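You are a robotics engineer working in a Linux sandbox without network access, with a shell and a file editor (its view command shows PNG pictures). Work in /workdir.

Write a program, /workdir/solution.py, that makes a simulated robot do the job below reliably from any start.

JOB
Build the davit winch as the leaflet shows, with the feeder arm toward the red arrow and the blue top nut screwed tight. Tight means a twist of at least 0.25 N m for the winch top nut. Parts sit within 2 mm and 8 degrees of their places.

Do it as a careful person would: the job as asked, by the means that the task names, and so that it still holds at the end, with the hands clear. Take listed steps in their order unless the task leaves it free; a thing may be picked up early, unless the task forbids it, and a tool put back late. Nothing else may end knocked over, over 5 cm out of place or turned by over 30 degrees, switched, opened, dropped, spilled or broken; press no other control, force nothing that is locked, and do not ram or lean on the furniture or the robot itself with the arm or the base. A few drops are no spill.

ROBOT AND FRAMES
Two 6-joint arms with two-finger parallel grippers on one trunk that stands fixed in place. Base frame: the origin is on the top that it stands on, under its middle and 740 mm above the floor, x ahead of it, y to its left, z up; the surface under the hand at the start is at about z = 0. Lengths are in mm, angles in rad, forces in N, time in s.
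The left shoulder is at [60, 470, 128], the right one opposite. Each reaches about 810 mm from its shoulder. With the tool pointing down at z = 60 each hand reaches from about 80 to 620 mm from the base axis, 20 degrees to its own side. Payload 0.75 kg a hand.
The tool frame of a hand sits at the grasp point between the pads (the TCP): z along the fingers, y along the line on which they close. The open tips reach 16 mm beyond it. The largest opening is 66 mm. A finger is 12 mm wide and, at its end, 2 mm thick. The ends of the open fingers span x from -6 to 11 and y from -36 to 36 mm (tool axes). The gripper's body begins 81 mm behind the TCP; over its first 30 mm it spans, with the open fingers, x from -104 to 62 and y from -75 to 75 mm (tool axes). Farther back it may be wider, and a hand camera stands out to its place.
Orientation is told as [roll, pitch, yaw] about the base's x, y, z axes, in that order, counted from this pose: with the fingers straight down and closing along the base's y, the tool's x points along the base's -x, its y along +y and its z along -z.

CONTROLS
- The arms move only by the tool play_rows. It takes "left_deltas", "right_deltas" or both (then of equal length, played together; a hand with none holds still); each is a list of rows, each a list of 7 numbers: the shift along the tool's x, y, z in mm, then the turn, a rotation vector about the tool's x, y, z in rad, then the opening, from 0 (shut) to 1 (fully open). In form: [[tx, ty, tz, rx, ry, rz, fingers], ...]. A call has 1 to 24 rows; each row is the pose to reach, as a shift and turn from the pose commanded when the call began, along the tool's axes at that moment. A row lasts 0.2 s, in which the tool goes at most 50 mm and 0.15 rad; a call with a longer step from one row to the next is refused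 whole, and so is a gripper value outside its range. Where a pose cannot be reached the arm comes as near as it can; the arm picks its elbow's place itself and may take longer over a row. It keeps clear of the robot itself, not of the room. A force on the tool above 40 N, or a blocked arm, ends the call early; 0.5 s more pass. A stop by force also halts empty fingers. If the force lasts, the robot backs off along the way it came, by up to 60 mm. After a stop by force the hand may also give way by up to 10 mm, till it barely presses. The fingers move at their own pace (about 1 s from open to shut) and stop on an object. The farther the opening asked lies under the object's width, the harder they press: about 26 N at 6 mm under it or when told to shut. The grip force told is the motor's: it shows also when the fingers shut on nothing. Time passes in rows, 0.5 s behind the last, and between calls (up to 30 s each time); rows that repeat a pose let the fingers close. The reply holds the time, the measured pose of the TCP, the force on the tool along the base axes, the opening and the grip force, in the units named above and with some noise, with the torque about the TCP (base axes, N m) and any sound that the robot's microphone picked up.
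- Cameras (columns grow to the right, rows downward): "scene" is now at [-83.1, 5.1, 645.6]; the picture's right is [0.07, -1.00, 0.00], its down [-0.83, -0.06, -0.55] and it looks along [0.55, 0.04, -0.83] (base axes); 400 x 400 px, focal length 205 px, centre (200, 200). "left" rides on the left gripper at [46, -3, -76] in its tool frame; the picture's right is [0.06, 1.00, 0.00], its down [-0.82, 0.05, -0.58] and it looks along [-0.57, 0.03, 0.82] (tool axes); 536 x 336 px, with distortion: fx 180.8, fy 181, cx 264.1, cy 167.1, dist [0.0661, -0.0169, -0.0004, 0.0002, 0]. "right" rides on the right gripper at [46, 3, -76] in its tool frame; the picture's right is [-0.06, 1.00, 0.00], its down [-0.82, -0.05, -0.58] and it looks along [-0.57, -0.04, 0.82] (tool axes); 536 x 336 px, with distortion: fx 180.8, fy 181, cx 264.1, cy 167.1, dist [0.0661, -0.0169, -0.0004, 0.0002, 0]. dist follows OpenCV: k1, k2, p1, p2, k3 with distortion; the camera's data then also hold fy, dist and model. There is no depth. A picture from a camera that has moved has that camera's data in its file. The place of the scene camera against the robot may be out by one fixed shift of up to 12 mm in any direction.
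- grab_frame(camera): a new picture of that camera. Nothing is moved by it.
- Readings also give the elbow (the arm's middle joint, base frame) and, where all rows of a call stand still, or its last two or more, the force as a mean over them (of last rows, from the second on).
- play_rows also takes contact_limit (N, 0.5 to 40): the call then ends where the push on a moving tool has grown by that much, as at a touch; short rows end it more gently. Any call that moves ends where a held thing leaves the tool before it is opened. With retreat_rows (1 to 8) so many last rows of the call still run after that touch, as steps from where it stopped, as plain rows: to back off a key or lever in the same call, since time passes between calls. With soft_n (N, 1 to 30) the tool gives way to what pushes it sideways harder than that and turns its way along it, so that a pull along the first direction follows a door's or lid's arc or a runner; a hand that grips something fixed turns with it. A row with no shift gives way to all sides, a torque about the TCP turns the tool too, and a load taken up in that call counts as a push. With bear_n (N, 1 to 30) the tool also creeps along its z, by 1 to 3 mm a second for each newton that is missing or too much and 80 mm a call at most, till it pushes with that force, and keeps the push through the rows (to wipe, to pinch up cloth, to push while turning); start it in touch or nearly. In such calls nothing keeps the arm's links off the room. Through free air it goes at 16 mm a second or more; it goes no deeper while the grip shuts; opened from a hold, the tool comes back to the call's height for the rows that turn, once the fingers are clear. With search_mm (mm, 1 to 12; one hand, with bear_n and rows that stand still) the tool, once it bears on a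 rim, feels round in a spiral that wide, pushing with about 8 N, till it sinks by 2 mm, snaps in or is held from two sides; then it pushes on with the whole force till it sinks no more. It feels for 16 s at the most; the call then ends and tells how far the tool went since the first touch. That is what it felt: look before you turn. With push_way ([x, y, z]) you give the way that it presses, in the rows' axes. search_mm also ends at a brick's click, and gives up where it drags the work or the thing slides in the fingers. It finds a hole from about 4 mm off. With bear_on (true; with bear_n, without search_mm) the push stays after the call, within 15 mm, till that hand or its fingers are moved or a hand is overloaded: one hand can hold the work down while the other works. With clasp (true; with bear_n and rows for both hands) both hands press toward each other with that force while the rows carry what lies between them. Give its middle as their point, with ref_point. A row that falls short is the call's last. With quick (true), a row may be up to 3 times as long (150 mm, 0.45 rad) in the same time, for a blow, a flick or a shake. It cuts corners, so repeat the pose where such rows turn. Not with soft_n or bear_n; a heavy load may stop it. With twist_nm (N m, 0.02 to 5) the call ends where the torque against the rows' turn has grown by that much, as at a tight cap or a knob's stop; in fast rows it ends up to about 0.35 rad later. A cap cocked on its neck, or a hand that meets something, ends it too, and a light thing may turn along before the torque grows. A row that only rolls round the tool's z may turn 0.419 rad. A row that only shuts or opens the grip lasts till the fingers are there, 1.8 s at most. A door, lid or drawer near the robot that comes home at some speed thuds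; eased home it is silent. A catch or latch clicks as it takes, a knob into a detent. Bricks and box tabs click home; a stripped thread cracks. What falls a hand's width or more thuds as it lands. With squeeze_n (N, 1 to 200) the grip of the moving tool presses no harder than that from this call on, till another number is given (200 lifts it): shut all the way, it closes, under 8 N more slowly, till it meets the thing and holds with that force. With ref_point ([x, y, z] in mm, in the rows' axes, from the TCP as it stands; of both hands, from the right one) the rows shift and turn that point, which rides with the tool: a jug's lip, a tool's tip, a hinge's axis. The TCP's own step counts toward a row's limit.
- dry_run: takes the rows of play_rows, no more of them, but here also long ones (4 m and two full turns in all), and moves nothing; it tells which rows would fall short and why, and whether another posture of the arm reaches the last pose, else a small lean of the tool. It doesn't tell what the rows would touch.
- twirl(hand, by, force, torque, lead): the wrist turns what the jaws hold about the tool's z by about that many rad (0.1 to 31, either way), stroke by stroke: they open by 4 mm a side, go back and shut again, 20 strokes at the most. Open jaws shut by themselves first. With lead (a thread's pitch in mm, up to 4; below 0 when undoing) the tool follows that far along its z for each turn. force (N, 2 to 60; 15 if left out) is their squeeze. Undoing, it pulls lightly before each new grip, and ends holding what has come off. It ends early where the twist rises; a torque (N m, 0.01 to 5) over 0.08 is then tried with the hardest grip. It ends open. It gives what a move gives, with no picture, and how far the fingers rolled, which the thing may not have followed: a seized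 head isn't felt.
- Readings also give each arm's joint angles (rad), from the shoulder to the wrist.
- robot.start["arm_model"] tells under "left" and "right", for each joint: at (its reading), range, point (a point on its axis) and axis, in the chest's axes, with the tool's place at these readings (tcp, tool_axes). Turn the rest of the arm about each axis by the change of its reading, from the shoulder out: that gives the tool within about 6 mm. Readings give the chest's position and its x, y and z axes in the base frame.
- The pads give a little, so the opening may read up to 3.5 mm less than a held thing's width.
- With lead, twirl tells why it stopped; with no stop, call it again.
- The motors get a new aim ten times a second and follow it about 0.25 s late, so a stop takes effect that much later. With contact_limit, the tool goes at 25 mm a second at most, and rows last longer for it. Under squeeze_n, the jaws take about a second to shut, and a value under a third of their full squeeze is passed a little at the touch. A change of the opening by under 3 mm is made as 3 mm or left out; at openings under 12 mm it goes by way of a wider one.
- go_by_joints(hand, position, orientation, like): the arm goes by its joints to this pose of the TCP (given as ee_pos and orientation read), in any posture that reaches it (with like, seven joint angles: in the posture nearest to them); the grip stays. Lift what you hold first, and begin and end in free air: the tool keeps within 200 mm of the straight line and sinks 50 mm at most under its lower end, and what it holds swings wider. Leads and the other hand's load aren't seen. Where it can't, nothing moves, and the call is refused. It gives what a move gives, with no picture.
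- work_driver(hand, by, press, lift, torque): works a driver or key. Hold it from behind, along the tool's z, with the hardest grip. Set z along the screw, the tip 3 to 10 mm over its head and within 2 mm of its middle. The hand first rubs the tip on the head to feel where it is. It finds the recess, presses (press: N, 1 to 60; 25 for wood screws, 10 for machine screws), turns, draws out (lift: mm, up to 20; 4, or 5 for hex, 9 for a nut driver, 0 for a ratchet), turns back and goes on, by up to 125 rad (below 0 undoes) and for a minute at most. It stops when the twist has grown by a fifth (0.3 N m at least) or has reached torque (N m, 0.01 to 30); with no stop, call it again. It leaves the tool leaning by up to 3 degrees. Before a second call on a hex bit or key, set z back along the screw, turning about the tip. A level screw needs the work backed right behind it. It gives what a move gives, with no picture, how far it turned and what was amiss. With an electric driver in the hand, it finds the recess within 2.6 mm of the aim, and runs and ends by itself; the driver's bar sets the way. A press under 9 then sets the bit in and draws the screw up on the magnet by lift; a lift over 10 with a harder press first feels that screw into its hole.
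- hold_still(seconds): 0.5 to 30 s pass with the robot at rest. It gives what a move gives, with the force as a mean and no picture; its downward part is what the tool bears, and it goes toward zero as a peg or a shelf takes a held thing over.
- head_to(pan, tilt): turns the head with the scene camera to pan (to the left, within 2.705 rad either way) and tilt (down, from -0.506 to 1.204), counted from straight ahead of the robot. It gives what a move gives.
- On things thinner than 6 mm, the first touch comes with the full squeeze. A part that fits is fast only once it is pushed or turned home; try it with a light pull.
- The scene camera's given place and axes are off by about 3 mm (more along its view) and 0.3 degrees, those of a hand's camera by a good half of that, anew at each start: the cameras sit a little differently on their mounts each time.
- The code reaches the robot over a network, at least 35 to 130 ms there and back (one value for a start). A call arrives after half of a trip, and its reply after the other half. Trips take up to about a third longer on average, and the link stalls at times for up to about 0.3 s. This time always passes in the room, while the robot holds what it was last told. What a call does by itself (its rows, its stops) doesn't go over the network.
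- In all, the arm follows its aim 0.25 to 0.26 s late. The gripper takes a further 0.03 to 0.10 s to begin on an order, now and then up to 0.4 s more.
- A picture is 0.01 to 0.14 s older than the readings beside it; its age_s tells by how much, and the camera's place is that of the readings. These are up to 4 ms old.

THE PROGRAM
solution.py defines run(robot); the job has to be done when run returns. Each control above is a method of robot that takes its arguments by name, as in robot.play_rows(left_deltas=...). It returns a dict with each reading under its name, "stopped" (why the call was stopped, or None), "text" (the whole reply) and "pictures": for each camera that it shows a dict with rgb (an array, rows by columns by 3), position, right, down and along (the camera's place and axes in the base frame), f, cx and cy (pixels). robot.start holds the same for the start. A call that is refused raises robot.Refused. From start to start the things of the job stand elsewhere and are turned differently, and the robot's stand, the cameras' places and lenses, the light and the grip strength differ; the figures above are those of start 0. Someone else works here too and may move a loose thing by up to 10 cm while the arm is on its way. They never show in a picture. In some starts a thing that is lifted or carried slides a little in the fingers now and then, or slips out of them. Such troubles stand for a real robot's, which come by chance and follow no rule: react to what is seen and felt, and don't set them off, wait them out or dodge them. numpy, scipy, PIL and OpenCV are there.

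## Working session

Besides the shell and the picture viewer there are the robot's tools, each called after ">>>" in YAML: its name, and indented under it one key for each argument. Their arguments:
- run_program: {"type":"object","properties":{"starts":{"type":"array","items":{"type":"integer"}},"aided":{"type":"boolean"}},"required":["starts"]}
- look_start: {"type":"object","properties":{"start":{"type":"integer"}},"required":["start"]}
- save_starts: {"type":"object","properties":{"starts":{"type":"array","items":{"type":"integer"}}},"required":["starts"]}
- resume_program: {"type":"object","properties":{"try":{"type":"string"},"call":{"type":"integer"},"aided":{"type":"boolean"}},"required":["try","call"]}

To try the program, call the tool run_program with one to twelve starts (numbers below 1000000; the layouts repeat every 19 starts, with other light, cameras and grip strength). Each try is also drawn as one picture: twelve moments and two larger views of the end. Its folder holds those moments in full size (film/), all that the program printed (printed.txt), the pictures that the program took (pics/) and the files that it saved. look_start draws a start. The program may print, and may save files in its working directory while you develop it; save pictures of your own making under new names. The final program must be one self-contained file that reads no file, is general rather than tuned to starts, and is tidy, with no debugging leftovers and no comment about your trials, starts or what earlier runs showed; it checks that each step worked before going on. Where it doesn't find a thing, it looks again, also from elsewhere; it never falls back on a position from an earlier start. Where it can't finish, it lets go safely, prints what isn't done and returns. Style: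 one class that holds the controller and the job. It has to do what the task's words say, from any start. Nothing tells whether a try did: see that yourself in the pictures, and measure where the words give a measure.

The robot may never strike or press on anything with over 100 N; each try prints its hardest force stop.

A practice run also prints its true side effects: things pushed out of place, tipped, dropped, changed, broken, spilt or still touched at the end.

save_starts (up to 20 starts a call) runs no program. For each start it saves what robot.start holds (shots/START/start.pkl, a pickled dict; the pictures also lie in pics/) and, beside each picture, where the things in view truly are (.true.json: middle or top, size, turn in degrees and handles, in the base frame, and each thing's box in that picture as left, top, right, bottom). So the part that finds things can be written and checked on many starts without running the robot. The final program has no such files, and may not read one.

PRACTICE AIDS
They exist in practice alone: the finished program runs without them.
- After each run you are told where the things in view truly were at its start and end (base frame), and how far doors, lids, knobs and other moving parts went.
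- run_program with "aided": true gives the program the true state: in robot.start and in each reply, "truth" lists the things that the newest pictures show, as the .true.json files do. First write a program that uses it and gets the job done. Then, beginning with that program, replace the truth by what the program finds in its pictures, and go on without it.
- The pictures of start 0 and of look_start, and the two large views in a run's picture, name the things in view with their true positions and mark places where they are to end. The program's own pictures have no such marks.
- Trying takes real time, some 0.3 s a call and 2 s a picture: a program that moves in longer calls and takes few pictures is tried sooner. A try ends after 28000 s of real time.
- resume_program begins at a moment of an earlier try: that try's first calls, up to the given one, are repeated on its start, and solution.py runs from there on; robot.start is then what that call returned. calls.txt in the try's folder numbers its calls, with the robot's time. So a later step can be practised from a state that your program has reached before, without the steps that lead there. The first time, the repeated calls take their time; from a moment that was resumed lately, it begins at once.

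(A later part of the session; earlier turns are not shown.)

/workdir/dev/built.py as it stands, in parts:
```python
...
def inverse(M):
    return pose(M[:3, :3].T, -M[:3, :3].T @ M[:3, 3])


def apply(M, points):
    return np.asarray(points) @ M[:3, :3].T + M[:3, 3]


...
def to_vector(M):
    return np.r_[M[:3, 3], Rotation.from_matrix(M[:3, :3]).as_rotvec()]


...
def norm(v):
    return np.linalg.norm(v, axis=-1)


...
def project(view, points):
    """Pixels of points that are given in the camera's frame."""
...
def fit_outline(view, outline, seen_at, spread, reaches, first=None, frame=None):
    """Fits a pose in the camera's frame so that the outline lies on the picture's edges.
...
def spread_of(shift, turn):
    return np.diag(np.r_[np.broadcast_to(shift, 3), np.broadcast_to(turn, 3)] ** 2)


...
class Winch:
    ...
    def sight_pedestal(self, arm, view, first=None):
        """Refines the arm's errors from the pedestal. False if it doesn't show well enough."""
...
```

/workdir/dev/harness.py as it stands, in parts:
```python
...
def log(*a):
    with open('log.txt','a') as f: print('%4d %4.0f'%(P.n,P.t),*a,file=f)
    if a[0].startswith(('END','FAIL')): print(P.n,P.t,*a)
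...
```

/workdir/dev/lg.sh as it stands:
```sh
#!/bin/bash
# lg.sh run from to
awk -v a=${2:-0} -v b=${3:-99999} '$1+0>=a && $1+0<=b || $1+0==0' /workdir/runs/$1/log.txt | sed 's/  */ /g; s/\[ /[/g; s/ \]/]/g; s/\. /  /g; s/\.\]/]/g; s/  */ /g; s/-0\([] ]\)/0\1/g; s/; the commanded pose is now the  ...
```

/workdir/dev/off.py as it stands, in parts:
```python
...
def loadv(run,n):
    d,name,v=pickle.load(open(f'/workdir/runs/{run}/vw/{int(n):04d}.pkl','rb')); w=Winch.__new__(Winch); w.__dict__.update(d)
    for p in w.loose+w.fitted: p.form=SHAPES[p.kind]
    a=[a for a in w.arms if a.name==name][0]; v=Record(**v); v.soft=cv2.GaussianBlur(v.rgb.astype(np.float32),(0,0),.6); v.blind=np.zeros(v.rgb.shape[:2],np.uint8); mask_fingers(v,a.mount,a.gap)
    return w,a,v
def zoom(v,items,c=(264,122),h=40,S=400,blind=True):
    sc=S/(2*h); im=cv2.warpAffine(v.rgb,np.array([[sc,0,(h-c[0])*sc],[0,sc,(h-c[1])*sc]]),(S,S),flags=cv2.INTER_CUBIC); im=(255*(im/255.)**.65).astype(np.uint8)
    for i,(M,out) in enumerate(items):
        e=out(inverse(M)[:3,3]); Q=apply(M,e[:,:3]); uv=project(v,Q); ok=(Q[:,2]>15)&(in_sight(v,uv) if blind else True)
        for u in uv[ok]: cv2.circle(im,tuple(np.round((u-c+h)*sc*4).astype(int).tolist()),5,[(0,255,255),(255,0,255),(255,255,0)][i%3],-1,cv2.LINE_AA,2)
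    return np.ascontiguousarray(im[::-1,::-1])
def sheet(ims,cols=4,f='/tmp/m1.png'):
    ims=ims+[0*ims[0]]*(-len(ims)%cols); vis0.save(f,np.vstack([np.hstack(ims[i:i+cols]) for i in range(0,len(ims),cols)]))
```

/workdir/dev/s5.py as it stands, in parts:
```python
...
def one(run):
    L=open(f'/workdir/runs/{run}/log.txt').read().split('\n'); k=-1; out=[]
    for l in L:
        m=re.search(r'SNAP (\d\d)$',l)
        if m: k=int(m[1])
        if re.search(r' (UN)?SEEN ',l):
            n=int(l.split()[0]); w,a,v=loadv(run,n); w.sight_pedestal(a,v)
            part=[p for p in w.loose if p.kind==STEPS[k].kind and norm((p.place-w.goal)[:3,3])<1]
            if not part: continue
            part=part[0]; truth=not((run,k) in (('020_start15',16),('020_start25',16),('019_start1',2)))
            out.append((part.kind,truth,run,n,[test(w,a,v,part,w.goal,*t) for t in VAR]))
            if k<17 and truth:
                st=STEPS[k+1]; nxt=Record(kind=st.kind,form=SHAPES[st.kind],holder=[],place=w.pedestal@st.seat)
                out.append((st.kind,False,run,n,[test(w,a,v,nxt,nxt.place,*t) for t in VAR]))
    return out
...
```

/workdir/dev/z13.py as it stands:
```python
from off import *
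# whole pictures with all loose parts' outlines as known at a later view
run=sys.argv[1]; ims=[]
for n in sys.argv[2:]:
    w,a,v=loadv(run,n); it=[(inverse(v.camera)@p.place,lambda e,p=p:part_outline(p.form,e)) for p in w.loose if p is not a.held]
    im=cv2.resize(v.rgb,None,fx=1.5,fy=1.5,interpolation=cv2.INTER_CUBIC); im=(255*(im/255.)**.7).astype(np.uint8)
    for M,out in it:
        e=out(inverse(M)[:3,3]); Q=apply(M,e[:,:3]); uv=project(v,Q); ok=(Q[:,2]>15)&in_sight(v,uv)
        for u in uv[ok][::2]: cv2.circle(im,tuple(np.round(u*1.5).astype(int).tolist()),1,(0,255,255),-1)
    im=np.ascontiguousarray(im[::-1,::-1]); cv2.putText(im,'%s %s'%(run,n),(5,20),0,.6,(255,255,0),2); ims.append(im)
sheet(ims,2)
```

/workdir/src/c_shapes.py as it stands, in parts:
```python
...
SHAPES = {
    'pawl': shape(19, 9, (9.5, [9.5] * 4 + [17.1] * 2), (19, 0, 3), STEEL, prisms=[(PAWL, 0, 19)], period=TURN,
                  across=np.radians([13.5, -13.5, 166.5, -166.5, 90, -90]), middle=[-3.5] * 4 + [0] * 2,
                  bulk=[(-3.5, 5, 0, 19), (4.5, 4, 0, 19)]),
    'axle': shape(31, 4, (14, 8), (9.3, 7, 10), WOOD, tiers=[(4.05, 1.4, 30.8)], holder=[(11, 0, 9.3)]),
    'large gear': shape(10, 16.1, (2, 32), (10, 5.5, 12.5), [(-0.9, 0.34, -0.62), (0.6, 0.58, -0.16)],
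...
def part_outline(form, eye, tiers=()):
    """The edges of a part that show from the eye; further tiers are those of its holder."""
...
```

```bash
cd /workdir; dev/lg.sh 021_start24 193 210 | cut -c1-420; echo; dev/lg.sh 021_start24 483 496 | cut -c1-420; echo; dev/lg.sh 021_start44 660 700 | cut -c1-200
```

```text
 193 305 gap 0 -> 31.0 33.0
 194 307 straight z 41.9 miss [0.4 1.4 -0.7] [0.1 0.1 0.4] F [-0.2, 0.9, -6.5]
 195 307 watch ['0.35/22', '0.95/58', '0.98/60'] dgrip [-0.6 -0.1 -0.4] [-0.1 -0.2 0.1] off [-181.9 111.5 -22.7] [-0.1 0.4 -112] | ped none 0.00
 196 309  {} |  5 (right hand): the held thing left the tool | 
 197 310 regain right [-0.2 -0.4 -2.2] 
 197 310 SETBACK large gear the arm was stopped on its way
 197 310 SNAP r0197
 198 311 gap 10.0 -> 10.1 0.0
 199 313 straight z 109.0 miss [-0.1 0.9 -0.7] [0.1 0.1 0.3] F [0.6, 2.6, -5.8]
 203 321 travel right [346 -134 163] miss [0.8 -0.6 -0.1]
 204 321 right ped none 1.00
 204 321 found large gear [300.2 -136.3] 9.0 1.34
 204 321 RECOVERED False
 204 321 PLAN large gear right cost 0.7 link 292 tilt 28.0 yaw 163.2 64.6 from [300 -136] to [331 60 46] 0.8s
 205 326 travel right [303 -137 77] miss [0.8 -1.3 -0.4]
 206 326 part 0.93/74 odd 0.3 at [299.8 -137.4] 8.9 moved [-0.4 -1.1] arm [0 0 0] | ped 0.91/42 odd 1.4 d [-0.7 -0.5 -0.5]
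 207 327 straight z 44.6 miss [0.5 0.7 0.2] [0.1 0 0] F [1.4, 0.6, 3.6]
 207 327 nudge z 33.0 miss [0.5 0.8 0.2] [0.1 0 0]
 208 327 part 0.96/77 odd 0.4 at [299.9 -137.4] 8.8 moved [0.1 0] arm [-0.1 0 0.1] | ped none 0.80
 209 329 nudge z 21.0 miss [1 0.9 0.1] [0 0 0.1]
 210 329 part 0.96/77 odd 0.8 at [299.9 -137.4] 8.9 moved [0 0] arm [0 -0.1 -0.2] | ped none 0.86

 483 698 gap 0 -> 57.1 32.4
 484 700 straight z 105.3 miss [0.5 -0.2 -5.6] [0.2 0.4 -0.3] F [1.9, -2.2, -11.8]
 485 700 watch ['0.46/58', '0.74/93', '0.74/93'] dgrip [-1 -0.4 -0.1] [0.1 -0.1 0] off [15.7 191.8 -20.1] [0.3 0.7 24.4] | ped 0.98/53 odd 0.4 d [-0.1 0.1 -0.1]
 486 703  {} |  5 (left hand): the held thing left the tool | 
 487 704 regain left [0.5 0.2 -3.1] 
 487 704 SETBACK drum the arm was stopped on its way
 487 704 SNAP r0487
 488 705 gap 10.0 -> 10.1 0.0
 489 706 straight z 243.1 miss [1.4 -1.1 -0.9] [-0.2 -0.3 -0.1] F [-12.1, 9.4, -7.6]
 492 710 travel left [458 332 163] miss [1 -0.7 0]
 493 710 left ped 0.96/65 odd 1.1 d [0.2 0.5 -0.2]
 493 710 found drum [458.5 236.3] 0.0 1.32
 493 710 RECOVERED False
 493 710 PLAN drum left cost 0.0 link 74 tilt 10.0 yaw -30.0 -54.6 from [459 236] to [356 85 38] 1.1s
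 494 713 travel left [459 236 145] miss [1.2 0 0.1]
 495 713 part 0.71/98 odd 0.5 at [458.6 236.8] 0.0 moved [0.1 0.5] arm [0 0 0.1] | ped 0.96/73 odd 0.5 d [0.1 0.3 0]
 496 715 straight z 112.7 miss [1 0 0.6] [0.1 -0.6 0.7] F [1.6, -1.5, 4.5]
 496 715 nudge z 100.9 miss [1.1 0 0.6] [0.1 -0.6 0.7]

 660 913 part 0.89/65 odd 0.3 at [678.7 244.1] 15.0 moved [0 0] arm [0 0 -0.1] | ped none 0.00
 661 915 nudge z 28.6 miss [-1.5 0.2 -1.9] [-0.2 0.1 0.3]
 662 915 part 0.97/71 odd 0.4 at [678.7 244.1] 14.9 moved [0 0] arm [0 -0.1 0] | ped none 0.00
 663 917 nudge z 22.6 miss [-0.2 -1.4 3.2] [-0.4 -1.5 -0.4]
 664 917 part 0.99/72 odd 0.2 at [678.7 244.1] 15.0 moved [0 0] arm [0 0 0] | ped none 0.00
 665 919 nudge z 18.6 miss [-1.9 0.7 -1.9] [-0.2 -0.9 0.2]
 666 919 part 0.90/66 odd 0.3 at [678.7 244.1] 14.9 moved [0 0] arm [0 0 0] | ped none 0.00
 667 921 nudge z 28.6 miss [-0.9 -0.7 0.4] [0.1 -0.3 -0.3]
 668 921 part 0.96/70 odd 0.8 at [678.7 244.2] 15.0 moved [0 0.1] arm [-0.1 -0.1 -0.2] | ped none 0.00
 669 923 nudge z 22.6 miss [-1.1 -2 3.1] [-0.7 -1.7 -0.3]
 670 923 part 0.99/72 odd 0.8 at [678.7 244.1] 14.9 moved [0 -0.1] arm [0.1 0.2 0] | ped none 0.00
 671 924 nudge z 18.6 miss [-2.6 0.3 -2.4] [-0.4 -1.1 0.1]
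 672 924 part 0.84/61 odd 0.4 at [678.7 244.2] 14.9 moved [0 0] arm [0 0 0] | ped none 0.00
 673 927 nudge z 28.6 miss [-0.1 0.9 -0.3] [0.2 -0.2 0.5]
 674 927 part 0.99/72 odd 0.5 at [678.6 244.2] 14.9 moved [0 0] arm [-0.1 0.1 -0.2] | ped none 0.00
 675 928 nudge z 22.6 miss [-0.3 0.6 2.8] [-0.5 -1.5 0.3]
 676 928 part 1.00/73 odd 0.4 at [678.6 244.2] 14.9 moved [0 0] arm [0.1 -0.1 0.2] | ped none 0.00
 677 930 nudge z 18.6 miss [-2.2 -0.3 -2.1] [-0.4 -1.1 0.1]
 678 930 part 0.89/65 odd 0.4 at [678.6 244.2] 14.9 moved [0 0] arm [0 0.1 0] | ped none 0.00
 679 932 nudge z 28.6 miss [0 2 0.2] [0.3 -0.2 0.7]
 680 932 part 0.97/71 odd 0.6 at [678.6 244.2] 14.9 moved [0 0] arm [-0.1 0 -0.3] | ped none 0.00
 681 934 nudge z 22.6 miss [-0.5 -1 3.3] [-0.6 -2 0]
 682 934 part 0.95/69 odd 0.6 at [678.6 244.1] 14.9 moved [0 -0.1] arm [0.1 0.2 0] | ped none 0.00
 682 934 SETBACK top nut the fingers do not get to it
 682 934 SNAP r0682
 683 936 straight z 65.6 miss [0.7 0.6 0] [0 -0.3 0.2] F [1.6, -0.5, -7.3]
 686 941 travel left [540 253 165] miss [0.2 -0.7 0.7]
 687 941 left ped none 1.00
 687 941 found top nut [678.5 243.8] 15.1 1.76
 687 941 RECOVERED False
 687 941 PLAN top nut left cost 22.6 link -6 tilt 44.0 yaw -19.0 -49.0 from [679 244] to [249 -102 9] 3.7s
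 688 948 travel left [673 246 80] miss [-0.4 -2.1 -0.9]
 689 948 part 0.99/72 odd 0.4 at [678.7 244.7] 14.9 moved [0.2 0.9] arm [0 0 -0.1] | ped none 0.00
 690 950 straight z 47.9 miss [-0.2 -2.9 -1.1] [0.2 0.1 -0.3] F [0.5, -1.2, 4.6]
 690 950 nudge z 37.6 miss [-0.2 -2.8 -1.1] [0.2 0.1 -0.3]
 691 950 part 1.00/73 odd 0.7 at [678.6 244.5] 14.8 moved [-0.1 -0.1] arm [0 0.1 -0.2] | ped none 0.00
 692 952 nudge z 22.6 miss [0.6 1.6 1] [0 -0.4 0.6]
 693 952 part 0.97/71 odd 0.3 at [678.6 244.5] 14.8 moved [0 0] arm [0 0.1 0] | ped none 0.00
 694 954 nudge z 18.6 miss [-1.5 0 -1.4] [-0.1 0.4 0.3]
 695 954 part 0.95/69 odd 0.5 at [678.6 244.5] 14.8 moved [0 0] arm [0 0.1 -0.2] | ped none 0.00
 696 956 gap 0 -> 38.8 32.7
 697 957 straight z 42.2 miss [0.5 -0.1 -1] [-0.2 -0.2 0] F [1.3, 0.0, -7.7]
 698 957 watch ['0.95/54', '0.98/56', '0.98/56'] dgrip [0 0 0] [0 0 0] off [326.7 445 13.7] [0.1 -0.3 29.4] | ped none 0.00
 699 964 travel left [245 -97 52] miss [-3.7 -0.5 3.2]
 700 964 watch ['0.96/55', '1.00/57'] dgrip [0 0 0] [0 0 0] off [-2.8 -1.8 27.9] [-0.4 -0.1 -0.5] | ped none 1.00
```

```bash
cd /workdir/dev; python3 z13.py 021_start23 360 369 372 382 414 417
```

```text
(no output)
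```

View /tmp/m1.png

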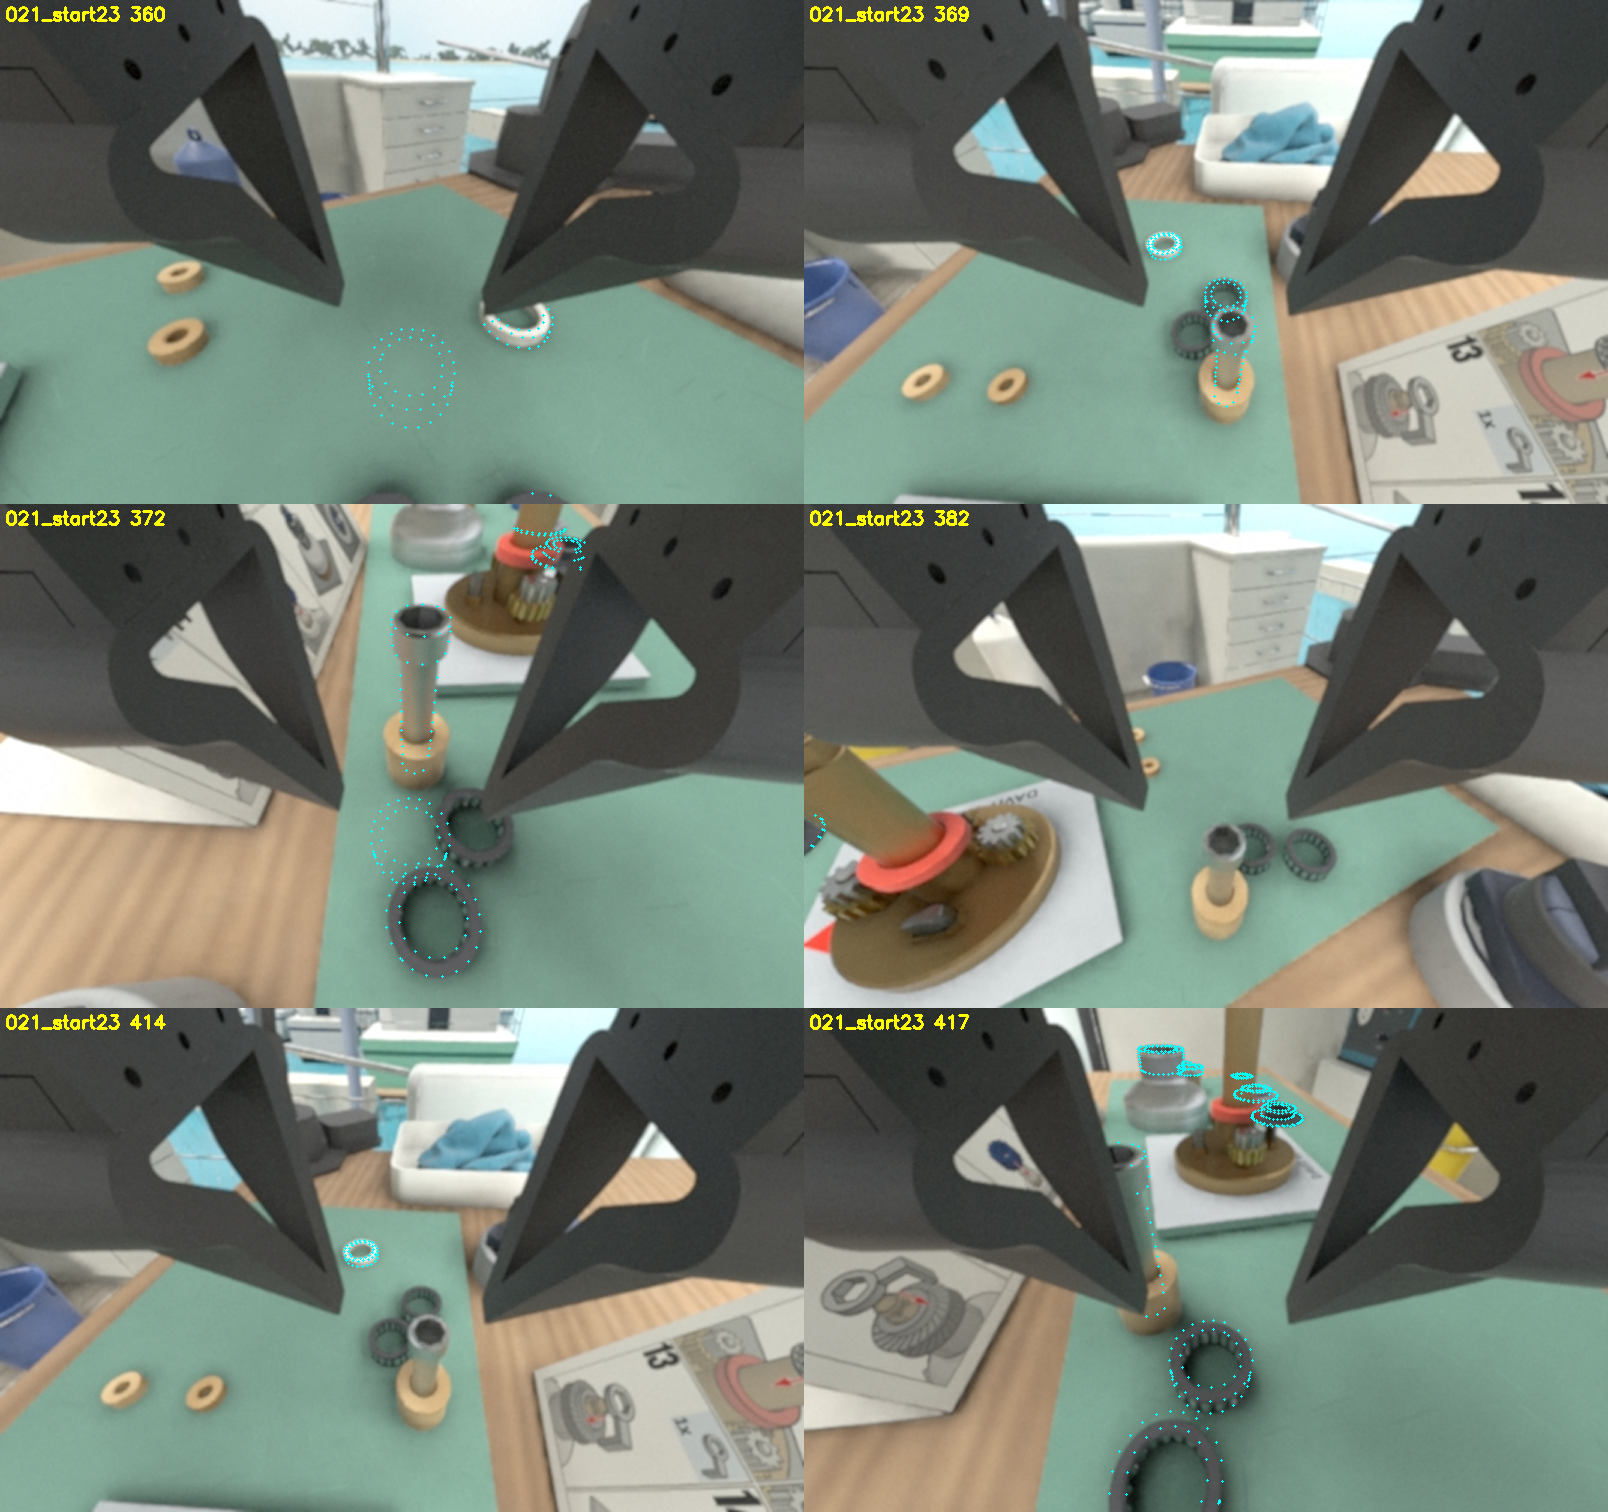

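```bash
cd /workdir/dev; grep -h "SEEN spindle" ../runs/021_*/log.txt | cut -c1-100; cat > z14.py <<'E'
from off import *
ims=[]
for run,n in [('021_start30',668),('021_start30',670),('021_start30',672),('021_start23',720),('021_start44',652),('020_start15',605),('020_start25',611)]:
    w,a,v=loadv(run,n); w.sight_pedestal(a,v); f=SHAPES['spindle']; M=inverse(v.camera)@w.goal
    c=project(v,apply(M,[(0,0,92)]))[0]
    def top(e):
        x=part_outline(f,e); return x[x[:,2]>88]
    im=zoom(v,[(M,top)],c=c,h=40,S=400); cv2.putText(im,'%s %s'%(run,n),(5,20),0,.6,(255,255,0),2); ims.append(im)
w,a,v=loadv('021_start38',34); ims.append(zoom(v,[],c=(536-141,336-290),h=45))
sheet(ims,4)
E
python3 z14.py
```

```text
 652  810 SEEN spindle 0.65/20 [-0.1 -0.  -0.1] ped none 1.00
 718  944 UNSEEN spindle 0.29/9 [ 0.2  0.3 -2.1] ped none 1.00
 720  946 SEEN spindle 0.77/24 [-0.1  0.2  0. ] ped 1.00/47 odd 0.7 d [0.3 0.2 0.2]
 684  901 UNSEEN spindle 0.42/13 [-0.4  0.  -2. ] ped none 1.00
 686  903 SEEN spindle 0.77/24 [-0.2  0.3  0.2] ped 1.00/46 odd 0.9 d [ 0.4 -0.   0.2]
 630  866 SEEN spindle 0.65/20 [0.  0.1 0.4] ped none 1.00
 651  857 UNSEEN spindle 0.42/13 [-0.1 -0.  -0.4] ped none 1.00
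 653  859 SEEN spindle 0.90/28 [-0.2  0.1 -0.3] ped 1.00/47 odd 0.4 d [0.2 0.1 0.2]
 648  866 UNSEEN spindle 0.52/16 [ 0.1  0.  -0. ] ped none 1.00
 650  868 SEEN spindle 0.81/25 [-0.1  0.3  0.5] ped 1.00/47 odd 0.4 d [ 0.2 -0.   0.1]
 668  874 UNSEEN spindle 0.48/15 [-0.2 -0.   0.1] ped none 1.00
 670  876 UNSEEN spindle 0.52/16 [-0.2  0.2 -1.9] ped 1.00/30 odd 0.7 d [0.3 0.3 0.2]
 672  878 SEEN spindle 0.90/28 [-0.1  0.1  0.7] ped 1.00/47 odd 1.0 d [0.2 0.5 0.3]
 650  898 UNSEEN spindle 0.55/17 [-0.  -0.1 -0.4] ped none 1.00
 652  900 SEEN spindle 0.94/29 [-0.1  0.3  1.1] ped 1.00/47 odd 0.5 d [ 0.1 -0.1  0.3]
```

View /tmp/m1.png

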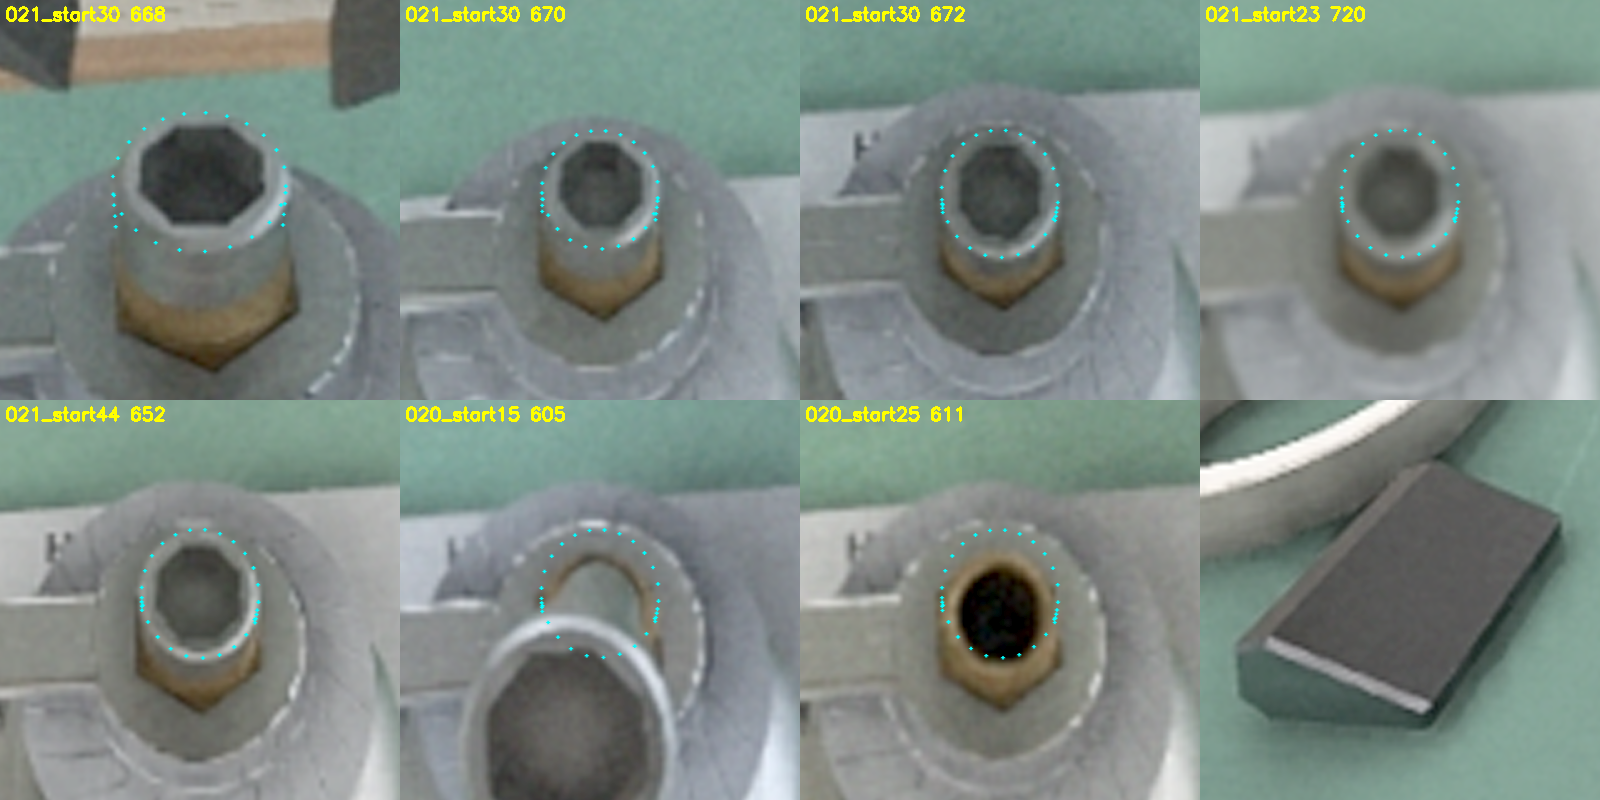

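```bash
cd /workdir; rm -rf src_021; cp -r src src_021; cd dev; cat > /tmp/t.py <<'E'
import sys; sys.path.insert(0,'/workdir/dev')
from off import *
import re
V=[]
for f in sorted(glob.glob('/workdir/runs/02[01]_start*/log.txt')):
    run=f.split('/')[-2]
    for l in open(f):
        if 'SEEN spindle' in l:
            n=int(l.split()[0]); w,a,v=loadv(run,n); w.sight_pedestal(a,v); V.append((run,n,w,v))
for r,z in [(0,0),(7.3,96.8),(7.5,96.8),(7.7,96.8),(7.9,96.8),(7.7,96.2),(7.7,97.4)]:
    SHAPES['spindle'].rims=[(r,z)] if r else []; pos=[]; neg=[]
    for run,n,w,v in V:
        def top(e):
            x=part_outline(SHAPES['spindle'],e); return x[x[:,2]>88]
        ex=inverse(v.camera)@w.goal; f=fit_outline(v,top,ex,spread_of((.7,.7,2),(.01,.01,.06)),(5,4,3,2,1.5)); off=to_vector(inverse(ex)@f.pose)
        (neg if run in('020_start15','020_start25') else pos).append((f.support*(norm(off[:2])<2.5 and abs(off[2])<3),off[2]))
    pos=np.array(pos); print(r,z,np.sort(pos[:,0])[:10],'mean %.2f dz %.1f'%(pos[:,0].mean(),pos[:,1].mean()),'neg',np.array(neg).round(2).tolist())
E
python3 /tmp/t.py
```

```text
0 0 [0.29 0.42 0.42 0.48 0.52 0.52 0.55 0.65 0.65 0.65] mean 0.66 dz -0.2 neg [[0.03, -0.08], [0.48, 1.41], [0.48, -1.74], [0.42, -0.68]]
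7.3 96.8 [0.4  0.47 0.49 0.53 0.55 0.55 0.57 0.57 0.62 0.62] mean 0.62 dz 0.5 neg [[0.02, -0.05], [0.62, -0.32], [0.4, -1.29], [0.4, -0.72]]
7.5 96.8 [0.55 0.55 0.55 0.64 0.66 0.68 0.7  0.7  0.72 0.72] mean 0.71 dz 0.9 neg [[0.02, -0.03], [0.68, -0.24], [0.45, -1.58], [0.38, -0.83]]
7.7 96.8 [0.57 0.6  0.64 0.64 0.7  0.72 0.72 0.74 0.74 0.77] mean 0.76 dz 0.9 neg [[0.02, -0.04], [0.6, 0.4], [0.45, -1.65], [0.38, -0.72]]
7.9 96.8 [0.6  0.62 0.65 0.69 0.71 0.71 0.71 0.73 0.75 0.77] mean 0.77 dz 0.6 neg [[0.04, -0.07], [0.56, 0.05], [0.44, -1.35], [0.42, -0.71]]
7.7 96.2 [0.51 0.51 0.53 0.55 0.62 0.66 0.66 0.68 0.68 0.7 ] mean 0.71 dz 1.0 neg [[0.02, -0.14], [0.68, 0.39], [0.45, -1.62], [0.38, -0.74]]
7.7 97.4 [0.55 0.62 0.64 0.68 0.7  0.7  0.72 0.77 0.77 0.77] mean 0.77 dz 0.6 neg [[0.02, 0.01], [0.55, 0.44], [0.51, -1.79], [0.38, -0.73]]
```

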